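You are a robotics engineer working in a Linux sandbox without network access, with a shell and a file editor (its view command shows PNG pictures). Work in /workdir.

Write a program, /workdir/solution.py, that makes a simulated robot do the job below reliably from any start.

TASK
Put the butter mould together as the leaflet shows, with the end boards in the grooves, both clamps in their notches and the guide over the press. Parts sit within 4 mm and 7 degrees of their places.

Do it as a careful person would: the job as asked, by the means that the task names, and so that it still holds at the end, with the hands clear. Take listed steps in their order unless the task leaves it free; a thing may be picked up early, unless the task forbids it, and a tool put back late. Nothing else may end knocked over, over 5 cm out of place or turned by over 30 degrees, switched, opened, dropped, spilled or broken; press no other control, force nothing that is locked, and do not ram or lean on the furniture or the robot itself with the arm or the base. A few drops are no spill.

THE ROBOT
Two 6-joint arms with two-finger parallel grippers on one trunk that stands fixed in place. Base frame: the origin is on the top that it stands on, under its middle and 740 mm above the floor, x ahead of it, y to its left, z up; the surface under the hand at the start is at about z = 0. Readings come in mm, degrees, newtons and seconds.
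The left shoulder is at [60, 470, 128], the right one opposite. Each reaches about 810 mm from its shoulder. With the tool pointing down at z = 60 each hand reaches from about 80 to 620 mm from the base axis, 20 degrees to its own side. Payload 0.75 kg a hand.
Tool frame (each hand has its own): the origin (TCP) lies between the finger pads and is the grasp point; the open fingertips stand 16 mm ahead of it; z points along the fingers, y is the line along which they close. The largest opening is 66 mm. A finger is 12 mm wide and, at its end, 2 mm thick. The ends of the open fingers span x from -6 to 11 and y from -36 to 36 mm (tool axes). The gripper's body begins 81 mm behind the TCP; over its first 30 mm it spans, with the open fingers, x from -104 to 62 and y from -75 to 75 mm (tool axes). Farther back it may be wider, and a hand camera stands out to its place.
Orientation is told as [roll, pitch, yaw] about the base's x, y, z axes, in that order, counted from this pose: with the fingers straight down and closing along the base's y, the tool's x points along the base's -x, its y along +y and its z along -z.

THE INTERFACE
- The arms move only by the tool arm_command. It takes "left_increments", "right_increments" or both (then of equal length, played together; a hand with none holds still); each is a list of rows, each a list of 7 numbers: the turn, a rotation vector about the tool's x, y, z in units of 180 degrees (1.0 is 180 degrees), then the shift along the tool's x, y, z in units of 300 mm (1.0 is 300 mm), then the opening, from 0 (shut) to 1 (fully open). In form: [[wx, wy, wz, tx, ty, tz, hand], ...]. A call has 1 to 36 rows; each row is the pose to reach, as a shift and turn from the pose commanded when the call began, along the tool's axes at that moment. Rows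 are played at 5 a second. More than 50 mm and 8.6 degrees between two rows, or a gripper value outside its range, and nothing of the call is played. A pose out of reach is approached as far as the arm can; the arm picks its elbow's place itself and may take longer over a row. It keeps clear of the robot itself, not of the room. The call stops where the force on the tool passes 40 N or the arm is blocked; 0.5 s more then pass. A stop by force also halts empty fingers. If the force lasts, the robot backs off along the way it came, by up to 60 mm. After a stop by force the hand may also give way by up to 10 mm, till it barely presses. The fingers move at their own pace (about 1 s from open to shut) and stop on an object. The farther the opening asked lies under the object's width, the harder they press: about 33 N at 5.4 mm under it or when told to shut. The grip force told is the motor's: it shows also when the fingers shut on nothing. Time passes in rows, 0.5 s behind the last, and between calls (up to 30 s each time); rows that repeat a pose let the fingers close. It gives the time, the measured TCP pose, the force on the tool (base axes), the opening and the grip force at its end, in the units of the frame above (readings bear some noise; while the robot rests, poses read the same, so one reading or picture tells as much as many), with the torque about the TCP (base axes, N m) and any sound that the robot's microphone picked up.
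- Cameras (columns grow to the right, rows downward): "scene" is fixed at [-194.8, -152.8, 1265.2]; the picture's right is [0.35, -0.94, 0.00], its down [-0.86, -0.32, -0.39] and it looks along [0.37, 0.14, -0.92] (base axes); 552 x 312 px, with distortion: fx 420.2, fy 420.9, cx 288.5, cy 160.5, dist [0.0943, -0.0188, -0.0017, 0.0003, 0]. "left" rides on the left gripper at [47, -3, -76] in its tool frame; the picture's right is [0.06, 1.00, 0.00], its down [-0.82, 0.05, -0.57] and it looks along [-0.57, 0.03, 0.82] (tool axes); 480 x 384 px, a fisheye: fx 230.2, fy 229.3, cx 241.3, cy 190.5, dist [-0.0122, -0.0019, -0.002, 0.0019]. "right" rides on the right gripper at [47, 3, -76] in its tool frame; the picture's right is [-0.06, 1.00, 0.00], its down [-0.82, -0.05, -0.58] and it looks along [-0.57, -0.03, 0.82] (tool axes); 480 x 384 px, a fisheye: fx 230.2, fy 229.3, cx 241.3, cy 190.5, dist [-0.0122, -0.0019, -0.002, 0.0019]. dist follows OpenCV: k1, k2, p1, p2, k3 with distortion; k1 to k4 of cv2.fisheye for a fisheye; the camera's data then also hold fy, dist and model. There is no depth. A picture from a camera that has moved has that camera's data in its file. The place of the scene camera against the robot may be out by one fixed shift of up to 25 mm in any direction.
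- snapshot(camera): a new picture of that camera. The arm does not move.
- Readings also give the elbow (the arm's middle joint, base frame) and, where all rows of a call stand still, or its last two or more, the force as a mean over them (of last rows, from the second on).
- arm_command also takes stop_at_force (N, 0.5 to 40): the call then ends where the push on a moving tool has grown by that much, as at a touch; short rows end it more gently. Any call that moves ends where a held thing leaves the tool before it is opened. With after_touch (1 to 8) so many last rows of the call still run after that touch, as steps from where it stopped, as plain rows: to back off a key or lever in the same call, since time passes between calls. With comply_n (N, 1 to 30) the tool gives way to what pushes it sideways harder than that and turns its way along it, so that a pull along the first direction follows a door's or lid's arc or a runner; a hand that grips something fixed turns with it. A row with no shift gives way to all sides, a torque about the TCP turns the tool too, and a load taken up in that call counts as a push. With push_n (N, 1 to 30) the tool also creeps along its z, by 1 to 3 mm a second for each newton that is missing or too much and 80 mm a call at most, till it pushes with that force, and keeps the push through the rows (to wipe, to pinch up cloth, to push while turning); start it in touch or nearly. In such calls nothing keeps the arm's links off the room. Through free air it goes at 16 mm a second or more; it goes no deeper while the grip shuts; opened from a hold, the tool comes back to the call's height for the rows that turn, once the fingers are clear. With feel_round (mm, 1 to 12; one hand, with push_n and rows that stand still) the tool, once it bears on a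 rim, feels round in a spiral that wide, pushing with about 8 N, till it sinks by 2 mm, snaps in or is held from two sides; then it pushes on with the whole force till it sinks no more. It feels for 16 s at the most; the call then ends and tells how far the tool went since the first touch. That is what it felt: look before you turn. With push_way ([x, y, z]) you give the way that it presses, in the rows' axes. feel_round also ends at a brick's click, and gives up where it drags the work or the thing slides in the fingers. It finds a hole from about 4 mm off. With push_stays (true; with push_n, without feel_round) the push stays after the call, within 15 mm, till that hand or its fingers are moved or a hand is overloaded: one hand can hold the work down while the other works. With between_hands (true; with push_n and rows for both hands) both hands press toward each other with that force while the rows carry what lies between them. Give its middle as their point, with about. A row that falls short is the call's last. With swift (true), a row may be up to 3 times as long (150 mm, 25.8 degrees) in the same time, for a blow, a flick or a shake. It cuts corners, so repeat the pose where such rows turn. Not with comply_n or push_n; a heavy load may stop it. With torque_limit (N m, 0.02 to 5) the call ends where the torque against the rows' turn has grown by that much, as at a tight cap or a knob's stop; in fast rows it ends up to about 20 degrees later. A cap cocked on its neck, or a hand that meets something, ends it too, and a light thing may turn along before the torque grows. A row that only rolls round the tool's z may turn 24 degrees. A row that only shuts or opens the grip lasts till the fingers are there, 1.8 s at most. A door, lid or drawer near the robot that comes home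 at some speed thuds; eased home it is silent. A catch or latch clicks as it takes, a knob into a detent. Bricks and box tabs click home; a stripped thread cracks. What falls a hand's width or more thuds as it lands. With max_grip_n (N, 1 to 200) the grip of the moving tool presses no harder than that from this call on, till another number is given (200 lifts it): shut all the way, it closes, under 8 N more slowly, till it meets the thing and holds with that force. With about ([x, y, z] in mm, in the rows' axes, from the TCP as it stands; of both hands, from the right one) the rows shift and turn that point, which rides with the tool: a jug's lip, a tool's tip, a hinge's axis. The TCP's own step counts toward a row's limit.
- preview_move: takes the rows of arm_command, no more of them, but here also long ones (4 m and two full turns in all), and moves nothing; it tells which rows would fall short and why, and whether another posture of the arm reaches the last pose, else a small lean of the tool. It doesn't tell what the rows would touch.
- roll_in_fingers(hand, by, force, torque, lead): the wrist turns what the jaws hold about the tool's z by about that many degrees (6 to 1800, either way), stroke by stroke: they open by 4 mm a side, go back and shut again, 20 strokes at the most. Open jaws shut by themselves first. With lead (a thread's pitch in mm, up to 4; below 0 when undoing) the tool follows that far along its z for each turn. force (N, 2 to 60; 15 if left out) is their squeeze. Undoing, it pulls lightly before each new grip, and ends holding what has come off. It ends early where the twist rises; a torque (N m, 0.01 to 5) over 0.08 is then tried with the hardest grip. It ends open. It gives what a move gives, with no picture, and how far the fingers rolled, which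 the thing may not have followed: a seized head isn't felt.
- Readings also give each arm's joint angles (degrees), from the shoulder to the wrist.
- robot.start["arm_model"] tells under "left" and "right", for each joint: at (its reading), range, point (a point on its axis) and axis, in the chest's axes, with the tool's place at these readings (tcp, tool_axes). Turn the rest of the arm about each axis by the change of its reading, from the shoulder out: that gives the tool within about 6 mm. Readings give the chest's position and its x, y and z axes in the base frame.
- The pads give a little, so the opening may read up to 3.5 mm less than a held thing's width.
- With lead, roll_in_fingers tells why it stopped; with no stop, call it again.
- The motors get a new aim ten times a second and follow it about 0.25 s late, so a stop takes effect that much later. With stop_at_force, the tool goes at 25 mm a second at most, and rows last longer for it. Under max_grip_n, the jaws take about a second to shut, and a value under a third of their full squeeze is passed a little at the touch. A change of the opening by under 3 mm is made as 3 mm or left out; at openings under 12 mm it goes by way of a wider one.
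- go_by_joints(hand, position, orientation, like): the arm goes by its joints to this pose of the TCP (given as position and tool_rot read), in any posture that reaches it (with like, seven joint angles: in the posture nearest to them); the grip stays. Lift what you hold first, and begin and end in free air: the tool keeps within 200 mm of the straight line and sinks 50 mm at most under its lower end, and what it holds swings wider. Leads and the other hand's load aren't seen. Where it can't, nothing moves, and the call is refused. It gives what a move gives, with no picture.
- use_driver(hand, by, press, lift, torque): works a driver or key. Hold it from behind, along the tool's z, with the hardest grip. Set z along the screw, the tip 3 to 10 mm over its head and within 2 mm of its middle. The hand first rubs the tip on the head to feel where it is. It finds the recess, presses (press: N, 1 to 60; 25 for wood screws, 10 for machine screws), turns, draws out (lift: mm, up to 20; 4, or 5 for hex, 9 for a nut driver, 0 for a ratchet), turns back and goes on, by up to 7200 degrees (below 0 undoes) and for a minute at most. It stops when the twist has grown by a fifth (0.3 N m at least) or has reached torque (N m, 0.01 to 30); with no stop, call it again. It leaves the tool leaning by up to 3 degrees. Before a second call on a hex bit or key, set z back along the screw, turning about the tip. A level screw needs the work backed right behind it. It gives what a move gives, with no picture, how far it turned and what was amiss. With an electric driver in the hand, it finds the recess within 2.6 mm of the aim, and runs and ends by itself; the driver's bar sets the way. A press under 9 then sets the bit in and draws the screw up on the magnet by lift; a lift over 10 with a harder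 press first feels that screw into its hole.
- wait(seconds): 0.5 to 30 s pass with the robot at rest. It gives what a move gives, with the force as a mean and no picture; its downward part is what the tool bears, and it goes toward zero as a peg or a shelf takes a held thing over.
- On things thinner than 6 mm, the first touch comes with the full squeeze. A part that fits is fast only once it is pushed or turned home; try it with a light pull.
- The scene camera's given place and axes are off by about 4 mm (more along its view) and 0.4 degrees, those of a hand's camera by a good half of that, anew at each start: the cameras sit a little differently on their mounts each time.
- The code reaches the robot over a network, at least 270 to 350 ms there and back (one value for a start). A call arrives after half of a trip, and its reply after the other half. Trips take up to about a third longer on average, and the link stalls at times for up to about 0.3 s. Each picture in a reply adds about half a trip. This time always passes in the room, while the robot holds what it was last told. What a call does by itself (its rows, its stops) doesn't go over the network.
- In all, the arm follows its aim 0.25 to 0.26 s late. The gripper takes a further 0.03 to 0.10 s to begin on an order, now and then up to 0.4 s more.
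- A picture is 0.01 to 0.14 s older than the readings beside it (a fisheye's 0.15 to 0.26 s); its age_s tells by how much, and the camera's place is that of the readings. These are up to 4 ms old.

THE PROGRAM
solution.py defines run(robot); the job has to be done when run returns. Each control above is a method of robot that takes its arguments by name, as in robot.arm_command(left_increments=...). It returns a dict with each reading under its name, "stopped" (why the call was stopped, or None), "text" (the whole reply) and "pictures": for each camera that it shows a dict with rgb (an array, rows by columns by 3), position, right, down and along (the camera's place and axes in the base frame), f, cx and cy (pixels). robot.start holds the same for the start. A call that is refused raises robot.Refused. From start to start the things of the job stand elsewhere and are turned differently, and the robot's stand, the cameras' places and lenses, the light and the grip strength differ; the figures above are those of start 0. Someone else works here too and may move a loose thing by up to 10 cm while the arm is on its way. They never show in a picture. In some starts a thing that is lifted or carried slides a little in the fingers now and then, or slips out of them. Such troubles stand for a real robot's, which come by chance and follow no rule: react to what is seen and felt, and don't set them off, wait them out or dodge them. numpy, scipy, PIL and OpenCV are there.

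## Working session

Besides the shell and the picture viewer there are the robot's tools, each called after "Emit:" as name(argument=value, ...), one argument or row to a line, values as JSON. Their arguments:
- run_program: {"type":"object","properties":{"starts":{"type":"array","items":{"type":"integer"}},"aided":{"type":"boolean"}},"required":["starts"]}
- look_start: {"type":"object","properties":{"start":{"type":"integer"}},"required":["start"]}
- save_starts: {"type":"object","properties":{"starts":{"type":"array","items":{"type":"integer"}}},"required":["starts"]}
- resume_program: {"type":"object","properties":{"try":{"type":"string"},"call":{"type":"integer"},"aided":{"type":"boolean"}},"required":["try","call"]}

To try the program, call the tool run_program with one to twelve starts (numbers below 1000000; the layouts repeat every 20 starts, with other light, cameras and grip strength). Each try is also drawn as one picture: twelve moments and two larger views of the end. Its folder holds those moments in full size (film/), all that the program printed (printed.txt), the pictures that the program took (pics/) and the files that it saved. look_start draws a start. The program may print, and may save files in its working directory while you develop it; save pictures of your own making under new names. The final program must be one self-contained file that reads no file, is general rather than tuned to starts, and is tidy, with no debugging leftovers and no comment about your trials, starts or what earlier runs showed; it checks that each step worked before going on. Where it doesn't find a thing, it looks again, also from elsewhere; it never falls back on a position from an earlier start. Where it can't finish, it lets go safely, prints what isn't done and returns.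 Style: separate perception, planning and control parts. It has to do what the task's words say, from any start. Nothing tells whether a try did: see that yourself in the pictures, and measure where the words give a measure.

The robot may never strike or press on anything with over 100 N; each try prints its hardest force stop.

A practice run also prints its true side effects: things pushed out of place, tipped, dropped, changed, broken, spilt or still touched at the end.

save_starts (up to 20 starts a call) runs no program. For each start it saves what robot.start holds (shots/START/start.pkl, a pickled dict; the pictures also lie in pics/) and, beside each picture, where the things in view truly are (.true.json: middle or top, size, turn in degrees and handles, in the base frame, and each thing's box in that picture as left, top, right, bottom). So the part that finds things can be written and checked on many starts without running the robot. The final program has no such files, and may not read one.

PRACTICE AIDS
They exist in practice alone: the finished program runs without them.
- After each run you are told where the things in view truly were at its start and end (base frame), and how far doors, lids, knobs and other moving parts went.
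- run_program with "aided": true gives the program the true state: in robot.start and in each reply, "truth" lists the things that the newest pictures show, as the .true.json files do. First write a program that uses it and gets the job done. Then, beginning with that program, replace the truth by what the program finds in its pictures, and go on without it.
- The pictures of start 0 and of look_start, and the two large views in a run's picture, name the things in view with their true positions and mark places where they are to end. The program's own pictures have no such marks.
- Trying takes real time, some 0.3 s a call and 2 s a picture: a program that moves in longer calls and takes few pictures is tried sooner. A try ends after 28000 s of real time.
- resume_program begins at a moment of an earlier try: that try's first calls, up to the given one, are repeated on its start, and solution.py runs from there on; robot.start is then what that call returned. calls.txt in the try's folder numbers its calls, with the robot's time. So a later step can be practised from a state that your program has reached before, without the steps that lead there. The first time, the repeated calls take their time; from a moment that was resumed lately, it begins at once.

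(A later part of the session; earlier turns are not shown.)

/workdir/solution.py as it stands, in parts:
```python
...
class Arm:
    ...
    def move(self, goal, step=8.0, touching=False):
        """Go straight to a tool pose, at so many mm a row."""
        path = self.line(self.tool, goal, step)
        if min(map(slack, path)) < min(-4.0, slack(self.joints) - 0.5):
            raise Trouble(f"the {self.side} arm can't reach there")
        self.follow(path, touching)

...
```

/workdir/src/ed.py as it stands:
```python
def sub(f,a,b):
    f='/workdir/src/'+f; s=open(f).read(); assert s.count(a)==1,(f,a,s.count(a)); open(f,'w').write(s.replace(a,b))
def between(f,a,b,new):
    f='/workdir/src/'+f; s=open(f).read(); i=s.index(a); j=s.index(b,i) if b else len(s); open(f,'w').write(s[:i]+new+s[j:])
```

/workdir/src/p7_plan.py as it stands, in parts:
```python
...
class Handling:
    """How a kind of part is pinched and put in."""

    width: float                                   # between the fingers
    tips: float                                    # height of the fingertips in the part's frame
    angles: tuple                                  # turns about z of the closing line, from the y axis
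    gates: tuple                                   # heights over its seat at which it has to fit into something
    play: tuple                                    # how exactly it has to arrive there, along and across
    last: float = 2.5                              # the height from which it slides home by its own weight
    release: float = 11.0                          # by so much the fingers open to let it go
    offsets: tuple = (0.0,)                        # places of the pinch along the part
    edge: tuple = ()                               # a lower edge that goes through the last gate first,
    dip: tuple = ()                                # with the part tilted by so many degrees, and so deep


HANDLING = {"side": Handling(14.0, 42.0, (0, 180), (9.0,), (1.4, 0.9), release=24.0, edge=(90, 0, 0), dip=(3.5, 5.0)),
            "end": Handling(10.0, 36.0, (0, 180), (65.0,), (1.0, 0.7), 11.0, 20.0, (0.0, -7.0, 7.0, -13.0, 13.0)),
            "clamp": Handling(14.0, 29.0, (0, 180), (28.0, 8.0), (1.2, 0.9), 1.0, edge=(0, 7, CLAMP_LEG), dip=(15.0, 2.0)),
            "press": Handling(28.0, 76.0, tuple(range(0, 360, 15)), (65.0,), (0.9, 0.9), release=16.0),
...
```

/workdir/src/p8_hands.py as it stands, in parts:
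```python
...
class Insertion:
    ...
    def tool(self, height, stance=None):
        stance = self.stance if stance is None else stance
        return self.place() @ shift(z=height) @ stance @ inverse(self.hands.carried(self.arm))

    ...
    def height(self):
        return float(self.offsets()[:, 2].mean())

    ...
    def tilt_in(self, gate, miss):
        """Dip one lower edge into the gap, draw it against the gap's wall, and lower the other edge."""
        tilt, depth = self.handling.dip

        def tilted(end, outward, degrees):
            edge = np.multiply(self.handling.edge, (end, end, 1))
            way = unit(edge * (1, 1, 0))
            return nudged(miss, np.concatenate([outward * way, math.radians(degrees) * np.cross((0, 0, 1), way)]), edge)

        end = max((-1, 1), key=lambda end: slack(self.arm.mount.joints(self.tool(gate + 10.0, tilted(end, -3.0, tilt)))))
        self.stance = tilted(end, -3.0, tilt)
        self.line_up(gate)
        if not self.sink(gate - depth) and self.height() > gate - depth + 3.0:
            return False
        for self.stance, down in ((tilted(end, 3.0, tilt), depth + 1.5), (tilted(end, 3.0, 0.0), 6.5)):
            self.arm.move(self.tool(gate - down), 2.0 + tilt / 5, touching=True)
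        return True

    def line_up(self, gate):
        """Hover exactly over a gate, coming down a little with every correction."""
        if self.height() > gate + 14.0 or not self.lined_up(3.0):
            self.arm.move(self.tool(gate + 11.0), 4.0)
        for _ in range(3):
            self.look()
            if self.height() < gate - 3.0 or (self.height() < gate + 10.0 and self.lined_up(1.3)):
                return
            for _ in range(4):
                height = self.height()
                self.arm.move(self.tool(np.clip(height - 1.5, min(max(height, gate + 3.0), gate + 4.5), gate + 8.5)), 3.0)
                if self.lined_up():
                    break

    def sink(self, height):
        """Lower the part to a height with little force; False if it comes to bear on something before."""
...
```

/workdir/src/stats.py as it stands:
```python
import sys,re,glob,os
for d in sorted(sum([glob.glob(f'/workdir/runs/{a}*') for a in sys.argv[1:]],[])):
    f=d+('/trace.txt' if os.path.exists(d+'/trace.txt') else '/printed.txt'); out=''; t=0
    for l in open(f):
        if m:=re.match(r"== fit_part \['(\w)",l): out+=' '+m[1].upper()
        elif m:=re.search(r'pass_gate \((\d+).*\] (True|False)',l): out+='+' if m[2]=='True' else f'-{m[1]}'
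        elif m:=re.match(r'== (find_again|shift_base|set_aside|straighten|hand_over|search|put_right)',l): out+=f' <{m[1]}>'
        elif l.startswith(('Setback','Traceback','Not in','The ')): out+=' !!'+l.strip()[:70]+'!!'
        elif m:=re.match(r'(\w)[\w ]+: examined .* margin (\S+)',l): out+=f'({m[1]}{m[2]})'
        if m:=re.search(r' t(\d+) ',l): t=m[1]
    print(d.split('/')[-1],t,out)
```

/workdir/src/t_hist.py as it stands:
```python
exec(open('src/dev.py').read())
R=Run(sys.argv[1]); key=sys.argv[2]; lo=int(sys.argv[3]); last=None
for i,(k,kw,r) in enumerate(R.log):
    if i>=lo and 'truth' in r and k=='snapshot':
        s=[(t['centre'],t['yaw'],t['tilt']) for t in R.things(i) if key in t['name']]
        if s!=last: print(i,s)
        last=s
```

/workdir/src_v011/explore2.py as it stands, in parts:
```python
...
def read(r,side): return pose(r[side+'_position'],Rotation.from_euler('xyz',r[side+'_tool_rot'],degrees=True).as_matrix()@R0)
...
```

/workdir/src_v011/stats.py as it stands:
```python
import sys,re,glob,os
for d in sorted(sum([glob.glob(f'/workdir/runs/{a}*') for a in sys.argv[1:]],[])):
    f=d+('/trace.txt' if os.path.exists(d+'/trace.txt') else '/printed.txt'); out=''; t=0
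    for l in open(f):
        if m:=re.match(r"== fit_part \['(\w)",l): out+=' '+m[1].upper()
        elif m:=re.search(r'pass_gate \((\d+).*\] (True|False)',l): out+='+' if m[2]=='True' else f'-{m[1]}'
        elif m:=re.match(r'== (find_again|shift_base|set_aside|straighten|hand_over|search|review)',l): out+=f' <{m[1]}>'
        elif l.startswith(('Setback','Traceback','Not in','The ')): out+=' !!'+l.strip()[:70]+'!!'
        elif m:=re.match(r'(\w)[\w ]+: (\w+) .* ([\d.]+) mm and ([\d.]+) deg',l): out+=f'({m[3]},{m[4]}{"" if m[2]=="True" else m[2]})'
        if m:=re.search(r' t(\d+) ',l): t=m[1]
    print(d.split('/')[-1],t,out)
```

```bash
cd /workdir; python3 src/stats.py 013; awk '/fit_part \[.clamp/{n++} n>=1' runs/013_start65/trace.txt | awk '/fit_part \[.press/{exit} {print}' | awk '/pass_gate \(28/{p=1} /examined/{p=0; print} p' | cut -c1-200; grep -h "find_again" -B3 runs/013_start62/trace.txt | cut -c1-220 | head -20
```

```text
013_start62 710  <shift_base> S+(s6) S+(s9) E+(e6)(s9)(s12) E+(e14)(s13)(s9) C <find_again> <find_again>++(c1)(c19) C++(c2)(c10) P+(p2)(p4) G++(g24)(s6)(s5)(e5)(e2)(c19)(c12)(p7)(g23)(e8) !!The mould is put together.!!
013_start65 665  <shift_base> S+(s9) S+(s13) E+(e7)(s11)(s4) E+(e5)(s8)(s9) C++(c3) C++(c1)(c17) P+(p3) G++(g20)(s2)(s5)(e3)(e1)(c12)(c16)(p7)(g20)(s-4)(e9)(s7) !!The mould is put together.!!
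013_start66 762  <shift_base> S+(s11) S+(s10) E+(e9)(s12)(s-2)(s3)(s7) E+(e10)(s12)(s1)(s3) C <find_again>++(c0)(c-1)(c12) C+-8-8+(c3) P+(p2)(p6) G++(g29)(s3)(s12)(e10)(e7)(c8)(c1)(p7)(g25)(c16) !!The mould is put together.!!
013_start69 685  <shift_base> S+(s15) S+(s11) E+(e13)(s11)(s11) E+(e8)(s13)(s8) C++(c0)(c0)(c2) C++(c2)(c17) P+(p5) G++(g23)(s3)(s9)(e9)(e12)(c8)(c14)(p6)(g34) !!The mould is put together.!!
   -- pass_gate (28.0,) [0. 0.] True off [ 0.1 -0.1 22.4] ends [ 0.1 -0.  22.7] [ 0.1 -0.2 22.1]
    #170 r n19 at[333.8 -74.1 138.3] miss[-0.   0.3  1.7][ 0.   0.1 -0.4] F[ 5.7 11.1  1.8] w12.9
  #171 v51 t386 r 0.7s d[0.2 0.2 0. ]   |base <13:0.87 10:0.87> [-1.2 -0.2 -0.2] 0.3/0 |clamp 1 <2:0.79 0:0.80> [-0.5 -0.6 -0.6] 14.7/15 hold [ 0.6  0.  44.8] [-0.1  0.4 -0. ]
    #172 r n2 at[333.6 -74.1 136.3] miss[-0.3 -0.   2.3][ 0.4  0.1 -0.2] F[5.1 9.  1.1] w12.9
  #173 v52 t389 r 0.8s d[-0.  -0.  -0.2]   |base <14:0.87 11:0.87> [-1.1 -0.2 -0.2] 0.3/0 |clamp 1 <3:0.83 1:0.82> [-0.9  0.2 -0.9] 14.7/15 hold [ 0.7  0.  44.9] [-0.1  0.6  0. ]
    #174 r n1 at[333.9 -75.  131.7] miss[-0.1 -0.9 -2.3][-0.4 -0.   0.1] F[-2.6 -5.9 -0.2] w12.9
  #175 v53 t392 r 0.9s d[0.  0.1 0.4]   |base <12:0.87 10:0.87> [-1.2 -0.1 -0.3] 0.3/0 |clamp 1 <4:0.84 2:0.84> [-0.6  0.2 -0.9] 15.2/15 hold [ 0.7  0.  44.9] [-0.1  0.5  0. ]
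   -- line_up (8.0,)  None off [-1.1 -0.5 14.5] ends [-1.1 -0.6 14.9] [-1.1 -0.4 14.1]
    #176 r n3T at[333.7 -73.9 128.2] miss[-0.2  0.   0.1][-0.3 -0.1  0.1] F[0.3 1.  3. ] w12.9
    #177 r n2T at[333.9 -73.8 122.8] miss[-0.   0.2 -1.4][-0.4 -0.   0.1] F[ 0.1 -0.3  3.4] w12.9
   -- sink (6.0,)  True off [-0.1 -0.1  5.2] ends [-0.1 -0.2  5.6] [-0.1  0.   4.8]
    #178 r n2T at[331.9 -73.2 120.9] miss[ 3.4 -1.9 -1.2][-0.3 -0.  -0.3] F[1.3 1.2 3.3] w12.9
    #179 r n16T at[336.3 -76.3 117.2] miss[ 1.7 -2.  -0.9][-0.2  0.  -0.2] F[-4.9 -9.1 -2.9] w12.9
  #180 v54 t403 r 0.7s d[-0.1 -0.1 -0.3]   |base <13:0.88 11:0.88> [-1.1 -0.1 -0.2] 0.3/0 |clamp 1 <2:0.79 -0:0.79 -3:0.79> [-1.3 -0.2 -0.8] 0.5/1 hold [ 0.6 -0.  44.7] [-0.1  0.5 -0. ]
   -- pass_gate (8.0,) [0. 0.] True off [-1.   0.7  0.5] ends [-1.   0.9  0.7] [-1.   0.4  0.2]
   -- sink (2.0,)  True off [-1.   0.7  0.5] ends [-1.   0.9  0.7] [-1.   0.4  0.2]
   -- descend (1.0,)  True off [-1.   0.7  0.5] ends [-1.   0.9  0.7] [-1.   0.4  0.2]
    #182 opening 24 -> 23.8 f0.0 at[336.4 -75.9 116.8]
    #183 r n7 at[335.9 -76.5 163.3] miss[-0.5 -0.6 -1.6][-0.1  0.   0. ] F[ 0.8  2.  -3.8] w23.8
    #184 r n2 at[336.3 -76.  179.2] miss[0.4 0.5 0.9][ 0.2 -0.1 -0. ] F[ 0.1  1.  -3.6] w65.5
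  #185 v55 t411 r 1.0s d[-0.2 -0.1  0.2]   |base <21:0.86 23:0.86> [-1.  -0.3 -0.1] 0.3/0
clamp 1: examined -2:0.71 -9:0.62 -5:0.71 -5:0.62 margin 3
   -- pass_gate (28.0,) [0. 0.] True off [ 0.9 -0.4 19.5] ends [ 0.9 -0.4 19.4] [ 0.9 -0.4 19.7]
    #206 r n20 at[206.4 -12.2 136.1] miss[ 5.2 -1.4  0.3][ 0.4 -0.5  0.1] F[ 4.9 10.4  0.7] w12.9
  #207 v63 t456 r 0.6s d[-0.6 -0.2  0.2]   |base <21:0.93 18:0.93> [-1.2 -0.4 -0.4] 0.2/0 |clamp 2 <6:0.90 4:0.90> [ 0.8 -0.2 -1.2] 14.8/15 hold [-1.1  0.  44.2] [ 0.1 -0.2  0.1]
    #208 r n2 at[196.3  -9.4 135.3] miss[-4.8  1.7  2. ][ 0.3  0.1 -0. ] F[ 3.6  6.8 -1.3] w12.9
    #209 r n2 at[198.7 -11.  135.4] miss[-2.3  0.1  2.1][ 0.2  0.1 -0.1] F[ 0.5  3.8 -2.3] w12.9
    #210 r n2 at[200.  -12.1 130.5] miss[-1.  -1.  -2.8][-0.6  0.1  0.1] F[-3.5 -8.6 -1.5] w12.9
    #211 r n1 at[200.9 -10.7 129.5] miss[-0.1  0.4  0.2][-0.2  0.1  0.2] F[-0.8 -1.6  2.9] w12.9
  #212 v64 t464 r 0.7s d[ 0.5 -0.4 -0.4]   |base <13:0.89 10:0.89> [-1.3 -0.5 -0.4] 0.2/0 |clamp 2 <6:0.88 3:0.88> [-1.8 -0.  -0.2] 14.8/15 hold [-1.1  0.  44.1] [ 0.2 -0.2  0.1]
   -- line_up (8.0,)  None off [ 0.1 -0.4 12.4] ends [ 0.1 -0.5 12.7] [ 0.1 -0.2 12.1]
    #213 r n3T at[201.8 -10.3 123.5] miss[ 0.8  1.  -1.6][-0.1 -0.  -0.2] F[0.3 2.  2.9] w12.9
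   -- sink (6.0,)  True off [ 1.3 -0.3  6.8] ends [ 1.3 -0.2  6.9] [ 1.3 -0.5  6.7]
    #214 r n2T at[202.7 -12.  119.1] miss[-3.7  2.  -2.1][-0.   0.2  0.3] F[0.5 4.9 2.2] w12.9
    #215 r n16T at[198.3 -11.9 117.9] miss[-2.2 -0.8  0.7][-0.3  0.5  0.2] F[-3.1 -9.5 -1.5] w12.9
  #216 v65 t473 r 0.8s d[ 0.   0.3 -0.1]   |base <19:0.92 17:0.92> [-1.  -0.4 -0.3] 0.2/0 |clamp 2 <3:0.78 0:0.78 -2:0.78> [-1.1  0.5 -1.3] 0.5/1 hold [-1.1 -0.  44.1] [ 0.2 -0.2  0.1]
   -- pass_gate (8.0,) [0. 0.] True off [-1.2 -0.6  2.1] ends [-1.2 -0.5  2.4] [-1.2 -0.6  1.7]
   -- sink (2.0,)  True off [-1.2 -0.6  2.1] ends [-1.2 -0.5  2.4] [-1.2 -0.6  1.7]
   -- descend (1.0,)  True off [-1.2 -0.6  2.1] ends [-1.2 -0.5  2.4] [-1.2 -0.6  1.7]
    #218 opening 24 -> 23.8 f0.0 at[198.6 -11.2 117.9]
    #219 r n7 at[198.6 -12.3 165.1] miss[ 0.1 -1.1 -0.7][-0.2  0.4  0. ] F[ 0.6  3.6 -4.4] w23.8
    #220 r n2 at[198.5 -12.9 180.8] miss[-0.1 -0.6  0.7][-0. -0. -0.] F[ 0.2  1.6 -3.9] w65.9
  #221 v66 t481 r 1.2s d[-0.2  0.4  0.3]   |base <41:0.93 32:0.92> [-1.  -0.2 -0.3] 0.2/0
clamp 2: examined 5:0.90 -0:0.81 3:0.90 4:0.82 margin 1
clamp 2: examined -1:0.94 -18:0.92 -22:0.94 -18:0.94 margin 17
side 1: examined 5:0.86 -22:0.37 -8:0.82 -10:0.75 -31:0.28 -32:0.21 margin 13
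side 2: examined 11:0.91 -13:0.82 2:0.92 0:0.84 -19:0.26 -18:0.46 margin 9
== fit_part ['clamp']
== find_again ['clamp 1']
    #150 r n26 at[ 319.6 -448.4  241.5] miss[-0.4  1.6  3.5][ 1.2 -1.4 -0.1] F[5.  0.4 2.5] w65.7
== find_again ['clamp 2']
```

```bash
cd /workdir && awk '/fit_part \[.clamp/{n++} n>=2' runs/013_start66/trace.txt | awk '/fit_part \[.press/{exit} {print}' | awk '/pass_gate \(28/{p=1} /examined/{p=0; print} p' | cut -c1-200; python3 src/t_hist.py 013_start66 clamp 215 | head -12
```

```text
   -- pass_gate (28.0,) [0. 0.] True off [ 0.4 -0.4 23. ] ends [ 0.4 -0.2 23.4] [ 0.4 -0.7 22.7]
    #216 r n19 at[229.3  57.7 139.3] miss[-0.1 -0.3  2.2][ 0.3 -0.2 -0. ] F[ 4.5 15.4  0.9] w12.8
  #217 v66 t506 r 0.5s d[ 0.1 -0.4 -0.2]   |base <8:0.87 6:0.87> [-0.7 -0.3  0. ] 0.1/0 |clamp 2 <7:0.94 5:0.94> [-0.5  0.6 -1.2] 15.4/15 hold [-2.8  0.2 45.3] [ -0.4 -11.3   0.1]
    #218 r n2 at[230.1  56.3 135.8] miss[ 0.6 -1.5  0.9][-0.1  0.1 -0.1] F[ -3.4 -11.1  -2.7] w12.8
    #219 r n1 at[229.4  58.3 136.1] miss[-0.1  0.5  1.8][ 0.3 -0.   0.1] F[ 0.1 -2.4  1.6] w12.8
  #220 v67 t510 r 0.8s d[-0.2  0.1  0.1]   |base <10:0.87 7:0.87> [-0.7 -0.5 -0. ] 0.1/0 |clamp 2 <7:0.94 5:0.95> [-0.8  0.7 -1.3] 15.3/15 hold [-2.8  0.2 45.4] [ -0.4 -11.2   0.1]
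   -- line_up (8.0,)  None off [ 0.   1.  17.9] ends [ 0.   0.9 17.6] [ 0.   1.  18.2]
    #221 r n2T at[229.4  57.8 131. ] miss[-0.2  0.1 -1.3][-0.2 -0.   0. ] F[-2.  -8.8 -2.1] w12.8
    #222 r n3T at[229.7  58.4 128. ] miss[0.2 0.7 1. ][-0.1  0.   0.1] F[-0.1 -1.1  2.4] w12.8
    #223 r n3T at[229.7  58.7 124.9] miss[0.1 1.  0.9][ 0.2  0.1 -0.3] F[0.6 1.4 3.7] w12.8
   -- sink (6.0,)  True off [0.4 1.1 6.5] ends [0.4 1.3 6.6] [0.4 0.8 6.5]
    #224 r n2T at[229.1  54.1 124.6] miss[-1.9  2.3  1.7][0.4 0.  0.2] F[ 3.7 15.   0.1] w12.8
    #225 r n16T at[228.9  59.8 124.4] miss[-0.5  1.3  5.5][ 0.4 -0.2  0.2] F[ -3.9 -13.7   2. ] w12.8
  #226 v68 t523 r 0.6s d[-0.1  0.1 -0.2] SIDE1  |base <3:0.82 2:0.82> [-0.8 -0.1 -0. ] 0.1/0 |clamp 2 <4:0.87 2:0.88> [-0.5  0.6 -0.9] 0.4/0 hold [-2.8  0.1 45.1] [ -0.4 -11.1   0.1]
   -- pass_gate (8.0,) [0. 0.] False off [-0.1 -1.5  7.1] ends [-0.1 -1.8  6.7] [-0.1 -1.2  7.5]
    #227 r n4 at[227.9  60.6 135.4] miss[-0.8  0.7 -2.1][-0.3  0.   0.2] F[ -3.3 -14.   -3.8] w12.8
    #228 r n19 at[230.1  58.7 137.9] miss[0.4 0.5 0.8][-0.   0.2  0. ] F[ 4.7 15.5  0.4] w12.8
  #229 v69 t531 r 0.6s d[ 0.3 -0.1  0.1]   |base <7:0.87 5:0.86> [-0.8 -0.4 -0.1] 0.1/0 |clamp 2 <7:0.92 4:0.93> [-0.7  0.7 -0.1] 15.0/15 hold [-2.8  0.1 45. ] [ -0.3 -11.1   0.2]
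    #230 r n2 at[230.4  57.6 135.4] miss[ 0.7 -0.2  0.8][ 0.3  0.1 -0.4] F[ 5.3 13.9  1.1] w12.8
  #231 v70 t534 r 0.6s d[-0.3 -0.1  0.3]   |base <8:0.86 5:0.86> [-0.8 -0.4 -0.1] 0.1/0 |clamp 2 <6:0.92 3:0.92> [-0.9  0.7 -0.5] 15.2/15 hold [-2.8  0.1 45.1] [ -0.3 -11.    0.2]
   -- line_up (8.0,)  None off [ 0.4 -0.3 17.7] ends [ 0.4  0.1 17.6] [ 0.4 -0.8 17.7]
    #232 r n2T at[230.2  57.3 134.5] miss[ 0.4 -0.6  2.9][ 0.2 -0.2 -0.2] F[ 2.5  6.5 -0.1] w12.8
    #233 r n3T at[229.8  56.1 128.4] miss[ 0.  -1.8 -2.1][-0.3 -0.   0. ] F[-3.4 -9.3 -2.5] w12.8
    #234 r n3T at[230.2  57.6 126.8] miss[ 0.5 -0.3  2.5][ 0.  -0.1  0. ] F[-0.8 -0.4  2.5] w12.8
    #235 r n3T at[230.1  58.2 125.1] miss[0.4 0.4 2.3][ 0.1 -0.2  0. ] F[0.9 1.7 3.6] w12.8
    #236 r n2T at[230.4  58.2 123.8] miss[0.7 0.4 2.3][ 0.1 -0.1  0. ] F[-0.3 -0.7  1.9] w12.8
   -- sink (6.0,)  True off [0.8 0.2 5.8] ends [0.8 0.2 5.7] [0.8 0.3 6. ]
    #237 r n2T at[230.   54.6 124.7] miss[-1.2  2.5  2.2][ 0.5 -0.2  0. ] F[ 4.1 15.2 -0.3] w12.8
    #238 r n16T at[229.   59.9 124.6] miss[-0.6  1.4  6.1][ 0.6 -0.3  0.2] F[ -3.8 -12.6   0.9] w12.8
  #239 v71 t550 r 0.7s d[ 0.   0.1 -0.4] SIDE1  |base <3:0.80 -0:0.80> [-0.7 -0.2 -0.1] 0.1/0 |clamp 2 <6:0.89 3:0.89> [-0.3  0.  -0.8] 0.7/0 hold [-2.8  0.1 45.1] [ -0.3 -11.    0.1]
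   -- pass_gate (8.0,) [0. 0.] False off [ 0.1 -1.2  7.2] ends [ 0.1 -1.4  6.7] [ 0.1 -1.   7.7]
    #240 r n4 at[228.4  61.1 137.7] miss[-0.5  1.   0.2][-0.3 -0.1  0.2] F[ -3.4 -15.5  -4.1] w12.8
    #241 r n19 at[229.7  58.7 138.3] miss[ 0.1 -0.5  1. ][ 0.1 -0.2 -0.1] F[ 4.3 14.8  1.6] w12.8
  #242 v72 t559 r 0.6s d[ 0.1 -0.1  0.1]   |base <9:0.87 6:0.87> [-0.7 -0.4 -0.1] 0.1/0 |clamp 2 <7:0.93 5:0.94> [-0.2  0.8 -0.8] 15.1/15 hold [-2.8  0.1 45.1] [ -0.3 -11.    0.2]
    #243 r n2 at[229.2  59.3 135.6] miss[-0.4  0.4  0.8][ 0.3 -0.  -0.2] F[-1.  -2.2  2.7] w12.8
  #244 v73 t562 r 0.6s d[-0.1 -0.1  0.1]   |base <8:0.87 6:0.87> [-0.7 -0.5 -0.1] 0.2/0 |clamp 2 <7:0.92 4:0.92> [-0.9  0.4 -0.4] 15.2/15 hold [-2.8  0.1 45. ] [ -0.2 -11.    0.2]
   -- line_up (8.0,)  None off [-0.2  0.5 17.6] ends [-0.2  0.8 17.5] [-0.2  0.3 17.7]
    #245 r n2T at[229.8  59.2 133.6] miss[0.3 0.3 1.9][ 0.2 -0.  -0.2] F[-0.3  2.1  3.2] w12.8
    #246 r n2T at[230.   59.  131.3] miss[0.5 0.1 1.7][ 0.2 -0.  -0.2] F[-0.4  0.9  3.6] w12.8
    #247 r n2T at[230.5  58.6 128.6] miss[ 0.9 -0.3  1.2][ 0.1  0.  -0.2] F[ 0.3 -0.1  2.6] w12.8
    #248 r n3T at[230.   58.7 124.5] miss[ 0.4 -0.2 -0.1][ 0.2 -0.   0.1] F[1.3 1.8 2.4] w12.8
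   -- sink (6.0,)  True off [ 0.4 -0.1  6.4] ends [ 0.4 -0.3  6.3] [0.4 0.  6.5]
    #249 r n2T at[230.   54.9 123.2] miss[-1.   1.8  0.5][0.3 0.3 0.2] F[ 4.8 15.7 -0.5] w12.8
    #250 r n16T at[227.1  60.3 118.9] miss[-2.2  0.7  0.5][0.2 0.2 0. ] F[ -4.9 -12.3  -3. ] w12.8
  #251 v74 t576 r 0.7s d[ 0.3  0.2 -0.4] SIDE1  |base <1:0.82 -1:0.82> [-0.7 -0.3 -0. ] 0.1/0 |clamp 2 <6:0.89 4:0.89> [-0.2  0.2 -0.6] 0.5/1 hold [-2.8  0.1 45.1] [ -0.2 -11.    0.2]
   -- pass_gate (8.0,) [0.  1.1] True off [-1.2 -0.7  1.4] ends [-1.2 -0.6  1.7] [-1.2 -0.7  1.1]
   -- sink (2.0,)  True off [-1.2 -0.7  1.4] ends [-1.2 -0.6  1.7] [-1.2 -0.7  1.1]
   -- descend (1.0,)  True off [-1.2 -0.7  1.4] ends [-1.2 -0.6  1.7] [-1.2 -0.7  1.1]
    #253 opening 24 -> 23.8 f0.1 at[226.7  60.8 118.2]
    #254 r n7 at[227.   61.3 166. ] miss[ 0.3  0.5 -0.2][0.  0.  0.1] F[ -5.3 -16.3  -5.6] w23.8
    #255 r n2 at[226.5  61.5 180.2] miss[-0.5  0.2 -0.8][-0.   0.   0.3] F[ -4.8 -16.   -6. ] w66.0
  #256 v75 t584 r 1.1s d[-0.3  0.   0.1]   |base <25:0.90 23:0.90> [-0.9 -0.2 -0. ] 0.2/0
clamp 2: examined 6:0.89 -9:0.77 3:0.79 -4:0.86 margin 3
215 [([240.0, 66.0, 115.0], -76.0, 1), ([277.0, -84.0, 91.0], 104.0, 0)]
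217 [([239.0, 68.0, 115.0], -76.0, 15), ([277.0, -84.0, 91.0], 104.0, 0)]
220 [([239.0, 69.0, 112.0], -76.0, 15), ([277.0, -84.0, 91.0], 104.0, 0)]
226 [([240.0, 64.0, 99.0], -76.0, 0), ([277.0, -84.0, 91.0], 104.0, 0)]
229 [([240.0, 69.0, 113.0], -76.0, 15), ([277.0, -84.0, 91.0], 104.0, 0)]
231 [([240.0, 68.0, 111.0], -76.0, 15), ([277.0, -84.0, 91.0], 104.0, 0)]
239 [([240.0, 65.0, 99.0], -76.0, 0), ([278.0, -84.0, 91.0], 104.0, 0)]
242 [([239.0, 69.0, 114.0], -76.0, 15), ([278.0, -84.0, 91.0], 104.0, 0)]
244 [([239.0, 70.0, 111.0], -76.0, 15), ([278.0, -84.0, 91.0], 104.0, 0)]
251 [([238.0, 65.0, 93.0], -76.0, 1), ([277.0, -84.0, 91.0], 104.0, 0)]
256 [([239.0, 65.0, 91.0], -76.0, 0), ([278.0, -84.0, 91.0], 104.0, 0)]
280 [([239.0, 66.0, 91.0], -76.0, 0), ([277.0, -83.0, 91.0], 104.0, 0)]
```

```bash
cd /workdir && python3 - <<'EOF'
exec(open('src/ed.py').read())
f='p7_plan.py'
sub(f,'''    dip: tuple = ()                                # with the part tilted by so many degrees, and so deep
''','''    tilt: float = 0.0                              # with the part tilted by so much
''')
sub(f,'dip=(3.5, 5.0)','tilt=3.5'); sub(f,'dip=(15.0, 2.0)','tilt=15.0')
f='p8_hands.py'
sub(f,'        tilt, depth = self.handling.dip\n','        tilt = self.handling.tilt\n')
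between(f,'        if not self.sink(gate - depth) and','    def line_up(','''        if not self.sink(gate - 4.5) and self.height() > gate - 1.5:
            return False
        for self.stance in (tilted(end, 3.5, tilt), tilted(end, 2.0, 0.0)):
            self.arm.move(self.tool(gate - 6.5), 2.0 + tilt / 5, touching=True)
            self.sink(gate - 5.0)
        return True

''')
EOF
./build.sh final && cp solution.py /workdir/old/final_v014.py; ./build.sh
```

```text
2146 solution.py
2217 solution.py
```

Emit:
run_program(
  starts=[70,71,72,73,74,76,77,78],
)

```text
start 70: the program ran to its end; ended at 803 s after 343 calls; force stops 0; side effects: none; picture: runs/014_start70/film.png
truly, at the start (base frame, mm): butter mould base middle [233.0, -15.0, 22.0], turned 22.0 degrees; long mould side middle [289.0, 154.0, 48.0], turned 178.0 degrees; mould end board middle [231.0, -179.0, 44.0], turned -92.0 degrees; mould clamp middle [304.0, -335.0, 7.0], turned -135.0 degrees; long mould side middle [292.0, 229.0, 48.0], turned -2.0 degrees; mould end board middle [229.0, -244.0, 44.0], turned -92.0 degrees; mould clamp middle [431.0, -304.0, 25.0], turned -144.0 degrees; butter press middle [455.0, 168.0, 61.0], turned -88.0 degrees; press guide middle [441.0, 56.0, 25.0], turned 78.0 degrees; butter mould board middle [338.0, -13.0, 12.0], turned -92.0 degrees; butter mould leaflet middle [650.0, 66.0, 133.0], turned -95.0 degrees; cake board middle [390.0, 138.0, -207.0], turned 0.0 degrees
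truly, at the end (base frame, mm): butter mould base middle [270.0, -14.0, 23.0], turned 22.0 degrees; long mould side middle [254.0, 25.0, 63.0], turned -158.0 degrees; mould end board middle [214.0, -37.0, 68.0], turned 21.0 degrees; mould clamp middle [341.0, 14.0, 91.0], turned -158.0 degrees; long mould side middle [286.0, -54.0, 63.0], turned 22.0 degrees; mould end board middle [325.0, 8.0, 68.0], turned -158.0 degrees; mould clamp middle [198.0, -43.0, 91.0], turned 22.0 degrees; butter press middle [269.0, -16.0, 85.0], turned -159.0 degrees; press guide middle [270.0, -15.0, 102.0], turned 22.0 degrees
The mould is put together.

start 71: the program ran to its end; ended at 829 s after 356 calls; force stops 0; side effects: none; picture: runs/014_start71/film.png
truly, at the start (base frame, mm): butter mould base middle [195.0, -73.0, 21.0], turned -10.0 degrees; long mould side middle [294.0, 157.0, 48.0], turned 179.0 degrees; mould end board middle [242.0, -177.0, 44.0], turned -91.0 degrees; mould clamp middle [229.0, 57.0, 25.0], turned -108.0 degrees; long mould side middle [296.0, 232.0, 48.0], turned -1.0 degrees; mould end board middle [241.0, -242.0, 44.0], turned -91.0 degrees; mould clamp middle [462.0, -150.0, 30.0], turned -179.0 degrees; butter press middle [440.0, 177.0, 61.0], turned -81.0 degrees; press guide middle [396.0, -2.0, 25.0], turned -30.0 degrees; butter mould board middle [346.0, -9.0, 12.0], turned -91.0 degrees; butter mould leaflet middle [660.0, -20.0, 133.0], turned -101.0 degrees
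truly, at the end (base frame, mm): butter mould base middle [267.0, -20.0, 22.0], turned -1.0 degrees; long mould side middle [266.0, 23.0, 62.0], turned 179.0 degrees; mould end board middle [205.0, -19.0, 66.0], turned -1.0 degrees; mould clamp middle [189.0, -18.0, 89.0], turned 179.0 degrees; long mould side middle [265.0, -62.0, 62.0], turned -1.0 degrees; mould end board middle [326.0, -21.0, 67.0], turned 179.0 degrees; mould clamp middle [342.0, -22.0, 91.0], turned 179.0 degrees; butter press middle [265.0, -19.0, 84.0], turned -1.0 degrees; press guide middle [265.0, -19.0, 101.0], turned -1.0 degrees
The mould is put together.

start 72: the program ran to its end; ended at 846 s after 355 calls; force stops 0; side effects: none; picture: runs/014_start72/film.png
truly, at the start (base frame, mm): butter mould base middle [236.0, -74.0, 23.0], turned -78.0 degrees; long mould side middle [279.0, 111.0, 48.0], turned -178.0 degrees; mould end board middle [246.0, -226.0, 44.0], turned -88.0 degrees; mould clamp middle [365.0, -294.0, 25.0], turned 177.0 degrees; long mould side middle [277.0, 186.0, 48.0], turned 2.0 degrees; mould end board middle [248.0, -291.0, 44.0], turned -88.0 degrees; mould clamp middle [406.0, -288.0, 25.0], turned -177.0 degrees; butter press middle [427.0, 125.0, 61.0], turned 80.0 degrees; press guide middle [423.0, -23.0, 25.0], turned -107.0 degrees; butter mould board middle [340.0, -52.0, 12.0], turned -88.0 degrees; butter mould leaflet middle [652.0, -35.0, 133.0], turned -81.0 degrees
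truly, at the end (base frame, mm): butter mould base middle [233.0, -59.0, 23.0], turned -89.0 degrees; long mould side middle [191.0, -61.0, 63.0], turned -89.0 degrees; mould end board middle [234.0, -120.0, 68.0], turned -89.0 degrees; mould clamp middle [231.0, 16.0, 91.0], turned 91.0 degrees; long mould side middle [275.0, -59.0, 63.0], turned 91.0 degrees; mould end board middle [231.0, 0.0, 68.0], turned 91.0 degrees; mould clamp middle [235.0, -138.0, 91.0], turned 91.0 degrees; butter press middle [234.0, -59.0, 85.0], turned 91.0 degrees; press guide middle [234.0, -60.0, 102.0], turned -89.0 degrees
Setback: the left arm was stopped: stopped in row 10 (left hand): the held thing left the tool; the commanded pose is now the measured one
The mould is put together.

start 73: the program ran to its end; ended at 833 s after 359 calls; force stops 0; side effects: none; picture: runs/014_start73/film.png
truly, at the start (base frame, mm): butter mould base middle [170.0, 52.0, 23.0], turned -92.0 degrees; long mould side middle [185.0, 216.0, 48.0], turned 178.0 degrees; mould end board middle [130.0, -117.0, 44.0], turned -92.0 degrees; mould clamp middle [214.0, -320.0, 19.0], turned 66.0 degrees; long mould side middle [187.0, 291.0, 48.0], turned -2.0 degrees; mould end board middle [128.0, -182.0, 44.0], turned -92.0 degrees; mould clamp middle [333.0, -218.0, 25.0], turned -36.0 degrees; butter press middle [350.0, 232.0, 61.0], turned -88.0 degrees; press guide middle [366.0, 40.0, 25.0], turned 1.0 degrees; butter mould board middle [235.0, 50.0, 12.0], turned -92.0 degrees; butter mould leaflet middle [523.0, -33.0, 133.0], turned -88.0 degrees
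truly, at the end (base frame, mm): butter mould base middle [184.0, 25.0, 23.0], turned -63.0 degrees; long mould side middle [222.0, 43.0, 63.0], turned 117.0 degrees; mould end board middle [211.0, -30.0, 68.0], turned 116.0 degrees; mould clamp middle [150.0, 93.0, 91.0], turned 117.0 degrees; long mould side middle [146.0, 5.0, 63.0], turned -63.0 degrees; mould end board middle [156.0, 78.0, 68.0], turned 117.0 degrees; mould clamp middle [219.0, -45.0, 91.0], turned -63.0 degrees; butter press middle [184.0, 25.0, 85.0], turned -65.0 degrees; press guide middle [185.0, 24.0, 102.0], turned -63.0 degrees
Setback: there is no way to take the clamp 2
The mould is put together.

start 74: the program ran to its end; ended at 940 s after 369 calls; force stops 0; side effects: none; picture: runs/014_start74/film.png
truly, at the start (base frame, mm): butter mould base middle [196.0, 13.0, 21.0], turned 90.0 degrees; long mould side middle [286.0, 144.0, 48.0], turned -180.0 degrees; mould end board middle [242.0, -191.0, 44.0], turned -90.0 degrees; mould clamp middle [368.0, -282.0, 25.0], turned 121.0 degrees; long mould side middle [286.0, 219.0, 48.0], turned 0.0 degrees; mould end board middle [242.0, -256.0, 44.0], turned -90.0 degrees; mould clamp middle [467.0, -305.0, 25.0], turned -170.0 degrees; butter press middle [451.0, 164.0, 61.0], turned -86.0 degrees; press guide middle [394.0, -1.0, 25.0], turned -173.0 degrees; butter mould board middle [341.0, -21.0, 12.0], turned -90.0 degrees; butter mould leaflet middle [621.0, -100.0, 133.0], turned -91.0 degrees
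truly, at the end (base frame, mm): butter mould base middle [244.0, -22.0, 23.0], turned 89.0 degrees; long mould side middle [202.0, -21.0, 63.0], turned -91.0 degrees; mould end board middle [243.0, -82.0, 68.0], turned -91.0 degrees; mould clamp middle [243.0, -99.0, 91.0], turned 89.0 degrees; long mould side middle [286.0, -23.0, 63.0], turned 89.0 degrees; mould end board middle [245.0, 38.0, 68.0], turned 89.0 degrees; mould clamp middle [245.0, 55.0, 91.0], turned -91.0 degrees; butter press middle [244.0, -21.0, 85.0], turned -91.0 degrees; press guide middle [243.0, -22.0, 102.0], turned 89.0 degrees
Setback: there is no way to take the clamp 2
Setback: there is no way to take the clamp 2
The mould is put together.

start 76: the program ran to its end; ended at 830 s after 370 calls; force stops 0; side effects: none; picture: runs/014_start76/film.png
truly, at the start (base frame, mm): butter mould base middle [244.0, 50.0, 23.0], turned 58.0 degrees; long mould side middle [282.0, 207.0, 48.0], turned 178.0 degrees; mould end board middle [228.0, -127.0, 44.0], turned -92.0 degrees; mould clamp middle [339.0, -244.0, 25.0], turned -143.0 degrees; long mould side middle [285.0, 282.0, 48.0], turned -2.0 degrees; mould end board middle [226.0, -192.0, 44.0], turned -92.0 degrees; mould clamp middle [223.0, -262.0, 14.0], turned 61.0 degrees; butter press middle [473.0, 329.0, 58.0], turned -157.0 degrees; press guide middle [408.0, 93.0, 25.0], turned 177.0 degrees; butter mould board middle [333.0, 40.0, 12.0], turned -92.0 degrees; butter mould leaflet middle [663.0, -6.0, 133.0], turned -100.0 degrees
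truly, at the end (base frame, mm): butter mould base middle [278.0, 5.0, 23.0], turned 19.0 degrees; long mould side middle [264.0, 44.0, 63.0], turned -161.0 degrees; mould end board middle [220.0, -14.0, 68.0], turned 19.0 degrees; mould clamp middle [205.0, -21.0, 91.0], turned -161.0 degrees; long mould side middle [292.0, -35.0, 63.0], turned 19.0 degrees; mould end board middle [334.0, 25.0, 68.0], turned -161.0 degrees; mould clamp middle [351.0, 30.0, 91.0], turned 19.0 degrees; butter press middle [277.0, 4.0, 85.0], turned -161.0 degrees; press guide middle [277.0, 5.0, 102.0], turned -161.0 degrees
Setback: there is no way to take the clamp 1
The mould is put together.

start 77: the program ran to its end; ended at 718 s after 306 calls; force stops 0; side effects: none; picture: runs/014_start77/film.png
truly, at the start (base frame, mm): butter mould base middle [278.0, -41.0, 23.0], turned -91.0 degrees; long mould side middle [292.0, 123.0, 48.0], turned 179.0 degrees; mould end board middle [239.0, -211.0, 44.0], turned -91.0 degrees; mould clamp middle [363.0, -244.0, 30.0], turned 2.0 degrees; long mould side middle [294.0, 198.0, 48.0], turned -1.0 degrees; mould end board middle [237.0, -276.0, 44.0], turned -91.0 degrees; mould clamp middle [203.0, -248.0, 25.0], turned -94.0 degrees; butter press middle [298.0, 292.0, 50.0], turned -124.0 degrees; press guide middle [438.0, -92.0, 25.0], turned 31.0 degrees; butter mould board middle [343.0, -43.0, 12.0], turned -91.0 degrees; butter mould leaflet middle [653.0, 26.0, 133.0], turned -83.0 degrees
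truly, at the end (base frame, mm): butter mould base middle [278.0, -41.0, 23.0], turned -92.0 degrees; long mould side middle [236.0, -40.0, 63.0], turned -91.0 degrees; mould end board middle [275.0, -102.0, 68.0], turned -92.0 degrees; mould clamp middle [279.0, 36.0, 91.0], turned -92.0 degrees; long mould side middle [320.0, -42.0, 63.0], turned 89.0 degrees; mould end board middle [278.0, 19.0, 68.0], turned 89.0 degrees; mould clamp middle [276.0, -118.0, 91.0], turned -92.0 degrees; butter press middle [277.0, -42.0, 85.0], turned 88.0 degrees; press guide middle [277.0, -43.0, 102.0], turned -91.0 degrees
The mould is put together.

start 78: the program ran to its end; ended at 686 s after 312 calls; force stops 0; side effects: none; picture: runs/014_start78/film.png
truly, at the start (base frame, mm): butter mould base middle [207.0, 116.0, 22.0], turned -172.0 degrees; long mould side middle [284.0, 250.0, 48.0], turned 175.0 degrees; mould end board middle [211.0, -80.0, 44.0], turned -95.0 degrees; mould clamp middle [306.0, -309.0, 19.0], turned 70.0 degrees; long mould side middle [290.0, 325.0, 48.0], turned -5.0 degrees; mould end board middle [205.0, -144.0, 44.0], turned -95.0 degrees; mould clamp middle [401.0, -176.0, 25.0], turned -21.0 degrees; butter press middle [450.0, 256.0, 61.0], turned -91.0 degrees; press guide middle [410.0, 74.0, 25.0], turned -9.0 degrees; butter mould board middle [325.0, 81.0, 12.0], turned -95.0 degrees; butter mould leaflet middle [626.0, -53.0, 133.0], turned -90.0 degrees
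truly, at the end (base frame, mm): butter mould base middle [242.0, 40.0, 22.0], turned 177.0 degrees; long mould side middle [244.0, 82.0, 62.0], turned 177.0 degrees; mould end board middle [182.0, 43.0, 66.0], turned -3.0 degrees; mould clamp middle [164.0, 44.0, 89.0], turned 177.0 degrees; long mould side middle [239.0, -2.0, 62.0], turned -3.0 degrees; mould end board middle [302.0, 36.0, 67.0], turned -3.0 degrees; mould clamp middle [317.0, 34.0, 91.0], turned -3.0 degrees; butter press middle [241.0, 40.0, 84.0], turned -2.0 degrees; press guide middle [242.0, 40.0, 101.0], turned -3.0 degrees; butter mould board middle [325.0, 81.0, 12.0], turned -95.0 degrees
The mould is put together.
```

```bash
cd /workdir; python3 src/stats.py 014 | cut -c1-330; grep -B8 -A16 "Setback" runs/014_start72/trace.txt | cut -c1-220; grep -B6 -A1 "Setback" runs/014_start7[346]/trace.txt | cut -c15-200
```

```text
014_start70 795  <shift_base> S+(s3) S+(s5) E+(e5)(s12)(s10) E+(e9)(s14)(s10) C <find_again> <find_again>++(c2)(c3) C <set_aside> <hand_over> C++(c3) P+(p7) G <find_again>++(g45)(s0)(s9)(e8)(e12)(c4)(c14)(p9)(g21)(s7) !!The mould is put together.!!
014_start71 820  <set_aside> <set_aside> <shift_base> S+(s8) S+(s13) E+(e9)(s12)(s12) E+(e8)(s11)(s8) C++(c2)(c2) C++(c3) P <find_again>+(p8) G++(g25)(s6)(s2)(e11)(e4)(c12)(c11)(p4)(g19)(s3) !!The mould is put together.!!
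014_start72 838  <shift_base> S+(s5) S+(s13) E+(e7)(s-2)(s15)(s-1)(s5) E+(e7)(s6)(s9) C++(c2)(c0)(c8) C++(c4) P !!Setback: the left arm was stopped: stopped in row 10 (left hand): the !!(s1)(s8)(e3)(e10)(c2)(c10)(s3)(c9) P+(p6) G++(g41)(s9)(s1)(e5)(e10)(c4)(c0)(p5)(g26)(s1)(c10)(s-4) !!The mould is put together.!!
014_start73 825  <shift_base> S+(s9) S+(s12) E+(e12)(s10)(s-3)(s4) E+(e7)(s8)(s4) C++(c-0)(c6) C <set_aside> <find_again> !!Setback: there is no way to take the clamp 2!!(s2)(s6)(e12)(e3)(c6)(s5) C <set_aside> C <set_aside> C++(c6) P+(p3) G++(g33)(s1)(s4)(e7)(e2)(c9)(c2)(p4)(g29)(s2)(e6)(c4) !!The mould is put together.!!
014_start74 933  <shift_base> S+(s8) S+(s10) E+(e9)(s4)(s10) E+(e8)(s5)(s12) C <find_again> <find_again> <find_again>++(c0)(c-1)(c12) C <set_aside> !!Setback: there is no way to take the clamp 2!!(s-1)(s9)(e7)(e13)(c-0)(s1)(c11)(s-0) C <set_aside> !!Setback: there is no way to take the clamp 2!!(s1)(s8)(e7)(e15)(c1)(s0)(c8)(s-0)
014_start76 822  <shift_base> S+(s9) S+(s9) E+(e9)(s13)(s8) E+(e17)(s11)(s9) C <find_again> <find_again> !!Setback: there is no way to take the clamp 1!!(s9)(s6)(e8)(e9) C++(c-0)(c6) C <set_aside> <hand_over> C++(c-0)(c11) P+(p7) G++(g30)(s3)(s4)(e1)(e4)(c13)(c10)(p6)(g28)(e8) !!The mould is put together.!!
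014_start77 711  S+(s6) S+(s10) E+(e3)(s1)(s10)(s-1)(s1)(s2) E+(e10)(s3)(s15) C++(c3) C++(c0)(c8) P+(p5) G++(g34)(s8)(s-0)(e4)(e12)(c-0)(c7)(p7)(g29)(s-0)(c9)(s-2) !!The mould is put together.!!
014_start78 678  <shift_base> S+(s7) S+(s12) E+(e12)(s13)(s12) E+(e8)(s14)(s10) C++(c3) C++(c2)(c10) P+(p5) G++(g30)(s8)(s-1)(e7)(e12)(c10)(c14)(p10)(g28)(s0)(s2) !!The mould is put together.!!
    #251 l n3 at[424.4 131.4 140. ] miss[ 1.7 -0.9  1.7][ 0.  -0.1 -0.1] F[ 1.5 -1.7  3.9] w66.0
  #252 v69 t597 l 0.4s d[-0.  -0.1 -0.4]   |press <11:0.93 9:0.93> 
    #253 l n7 at[423.3 132.6 104.7] miss[0.4 0.5 1.5][-0.  -0.1  0.2] F[ 1.2 -0.9  3.9] w66.0
    #254 l n1 at[423.4 132.5 103.1] miss[ 0.5  0.4 -0.1][-0.  -0.1  0.2] F[ 1.  -0.2  3.7] w66.0
    #255 opening 0 -> 26.8 f24.1 at[423.5 132.5 101. ]
    #256 l n6 at[422.6 133.7 127.4] miss[-1.   1.1 -5.6][ 0.4  0.3 -0. ] F[ 1.7 -1.  -6.2] w26.8
  #257 v70 t607 l 0.6s d[ 0.  -0.1  0.2]   |press <7:0.88 8:0.89>  hold [ 3.4  1.  89.7] [  -0.1  -12.  -164.9]
   TEXT time: 611.2 | left_position: [413.4, 110.9, 224.4] | left_tool_rot: [0.8, -10.3, -83.7] | left_wrist_force: [0.1, -0.1, -0.3] | left_moment: [0.08, 0.11, -0.06] | left_grip_width: 0.0 | left_gripper_force: 18.9 |
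Setback: the left arm was stopped: stopped in row 10 (left hand): the held thing left the tool; the commanded pose is now the measured one
    #259 opening 0 -> 0.0 f19.1 at[410.8 116.3 226.9]
    #261 opening 11 -> 11.0 f0.0 at[411.1 116.2 226.6]
    #262 l n7 at[411.7 116.3 271.5] miss[ 0.6  0.1 -3.1][0.4 0.2 0.2] F[-8.6  7.6 -6.4] w11.0
    #263 l n22 at[321.4 451.  240. ] miss[1.4 1.  2. ][-0.7 -0.7 -0.3] F[ 7.1 -0.9  3.8] w65.6
    #265 r n20 at[234.9 -46.3 173.5] miss[-0.2 -0.  -6.6][-1.4 -0.2  0.2] F[-3.6 -9.6 -3.4] w66.0
  #266 v71 t632 r 1.0s d[0.4 1.2 0.1]   |base <12:0.91 11:0.90> 
side 1: examined 2:0.86 -4:0.84 -0:0.83 1:0.84 -8:0.38 -13:0.37 margin 1
side 2: examined 9:0.92 -10:0.73 0:0.80 0:0.82 -12:0.52 -49:0.10 margin 8
end 1: examined 2:0.86 -1:0.86 margin 3
end 2: examined 4:0.97 -6:0.93 margin 10
clamp 1: examined 4:0.98 -5:0.98 2:0.97 -3:0.99 margin 2
clamp 2: examined 0:0.83 -12:0.40 -12:0.75 -10:0.78 margin 10
    #267 r n20 at[ 320.4 -448.1  241.2] miss[0.4 1.9 3.2][ 0.7 -1.1 -0.3] F[6.9 1.3 2.6] w66.0
    #268 l n20 at[226.6  40.8 176.9] miss[-4.9 -1.  -3. ][ 0.7 -0.7 -0.1] F[-3.   9.9 -2. ] w65.6
  #269 v72 t645 l 1.3s d[-0.5 -0.5  0.4]   |base <24:0.89 24:0.89> 
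side 1: examined 1:0.81 -3:0.66 -2:0.63 -8:0.60 -9:0.52 -6:0.34 margin 3
73/trace.txt-== find_again ['clamp 2']
73/trace.txt-    #196 l n17 at[318.6 450.1 233.1] miss[-1.4  0.1 -4.9][-1.   1.   0.2] F[-6.4  0.  -4.5] w66.0
73/trace.txt-    #198 l n12 at[203.4 309.1 238.5] miss[1.4 1.  5.8][-0.7 -1.5  0.2] F[ 4.9 -4.3  3.3] w66.0
73/trace.txt-  #199 v57 t478 l 0.4s d[ 0.5 -0.3  0.7] CLAMP2 
73/trace.txt-    #200 l n16 at[133.4  59.2 207.5] miss[-3.3 -1.3 -6.2][ 0.8 -0.7  0.3] F[-0.4  9.  -3.5] w66.0
73/trace.txt-  #201 v58 t483 l 0.6s d[ 0.1 -0.2 -1. ]  
73/trace.txt:Setback: there is no way to take the clamp 2
73/trace.txt-    #202 l n21 at[317.9 450.  241.1] miss[-2.1 -0.   3.1][-1.3 -0.3 -0.1] F[ 6.5 -0.2  4. ] w66.0

74/trace.txt-    #204 r n20 at[ 319.5 -449.   241. ] miss[-0.5  1.   3. ][ 1.  -1.3  0.1] F[5.9 0.4 2. ] w65.5
74/trace.txt-    #205 l n18 at[242.7  80.4 176.3] miss[-3.4 -0.8 -3.3][ 0.5 -0.7  0. ] F[-3.3  8.9 -2.4] w65.9
74/trace.txt-  #206 v57 t501 l 1.1s d[-0.3 -0.8 -0.3]   |base <18:0.88 16:0.88> 
74/trace.txt-clamp 1: examined 4:0.95 -13:0.40 -7:0.95 -13:0.46 margin 12
74/trace.txt-== fit_part ['clamp']
74/trace.txt-== set_aside ['clamp 2']
74/trace.txt:Setback: there is no way to take the clamp 2
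74/trace.txt-    #207 l n18 at[318.7 450.8 240.4] miss[-1.3  0.8  2.4][-1.2 -0.3  0.1] F[ 2.6 -0.9  0. ] w65.9

74/trace.txt-    #214 l n18 at[319.4 450.8 240.7] miss[-0.6  0.8  2.7][-1.1 -0.2  0.5] F[ 6.7 -0.9  3.3] w65.9
74/trace.txt-    #215 r n17 at[ 243.5 -116.9  176. ] miss[-3.1  0.6 -4.1][-1.1 -0.3  0.3] F[-4.  -6.7 -1. ] w65.5
74/trace.txt-  #216 v60 t542 r 1.4s d[-0.1  0.7  0.1] CLAMP2  |base <15:0.85 12:0.85> 
74/trace.txt-side 1: examined -1:0.91 -2:0.62 -2:0.60 -0:0.94 -8:0.35 -12:0.19 margin -0
74/trace.txt-== fit_part ['clamp']
74/trace.txt-== set_aside ['clamp 2']
74/trace.txt:Setback: there is no way to take the clamp 2
74/trace.txt-    #217 r n17 at[ 320.1 -450.5  240.9] miss[ 0.1 -0.5  2.9][ 0.8 -0.6 -0.2] F[7.1 0.6 2.9] w65.5

76/trace.txt-    #154 l n18 at[217.4  87.2 203.2] miss[-0.7  1.  -5.6][ 1.1 -0.5 -0.1] F[-2.7  8.1 -2.6] w66.0
76/trace.txt-  #155 v44 t352 l 2.1s d[-0.8 -0.3  0.1] CLAMP1 
76/trace.txt-    #156 l n18 at[319.8 449.1 243.4] miss[-0.2 -0.9  5.4][-1.4 -1.   0.3] F[ 8.1 -0.3  3.6] w66.0
76/trace.txt-    #157 r n17 at[ 213.8 -275.5   87.9] miss[-2.4  1.1 -0.6][-0.3 -0.3  0.5] F[0.8 1.  4.2] w66.0
76/trace.txt-  #158 v45 t365 r 0.5s d[0.5 0.2 0.2] CLAMP1 CLAMP2  |clamp 1 <-31:0.17 -29:0.28 -17:0.54> 
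76/trace.txt-== find_again ['clamp 1']
76/trace.txt:Setback: there is no way to take the clamp 1
76/trace.txt-    #159 r n17 at[ 318.4 -452.6  234.4] miss[-1.6 -2.6 -3.6][0.8 0.9 0.1] F[-5.1 -0.1 -5.1] w66.0
```

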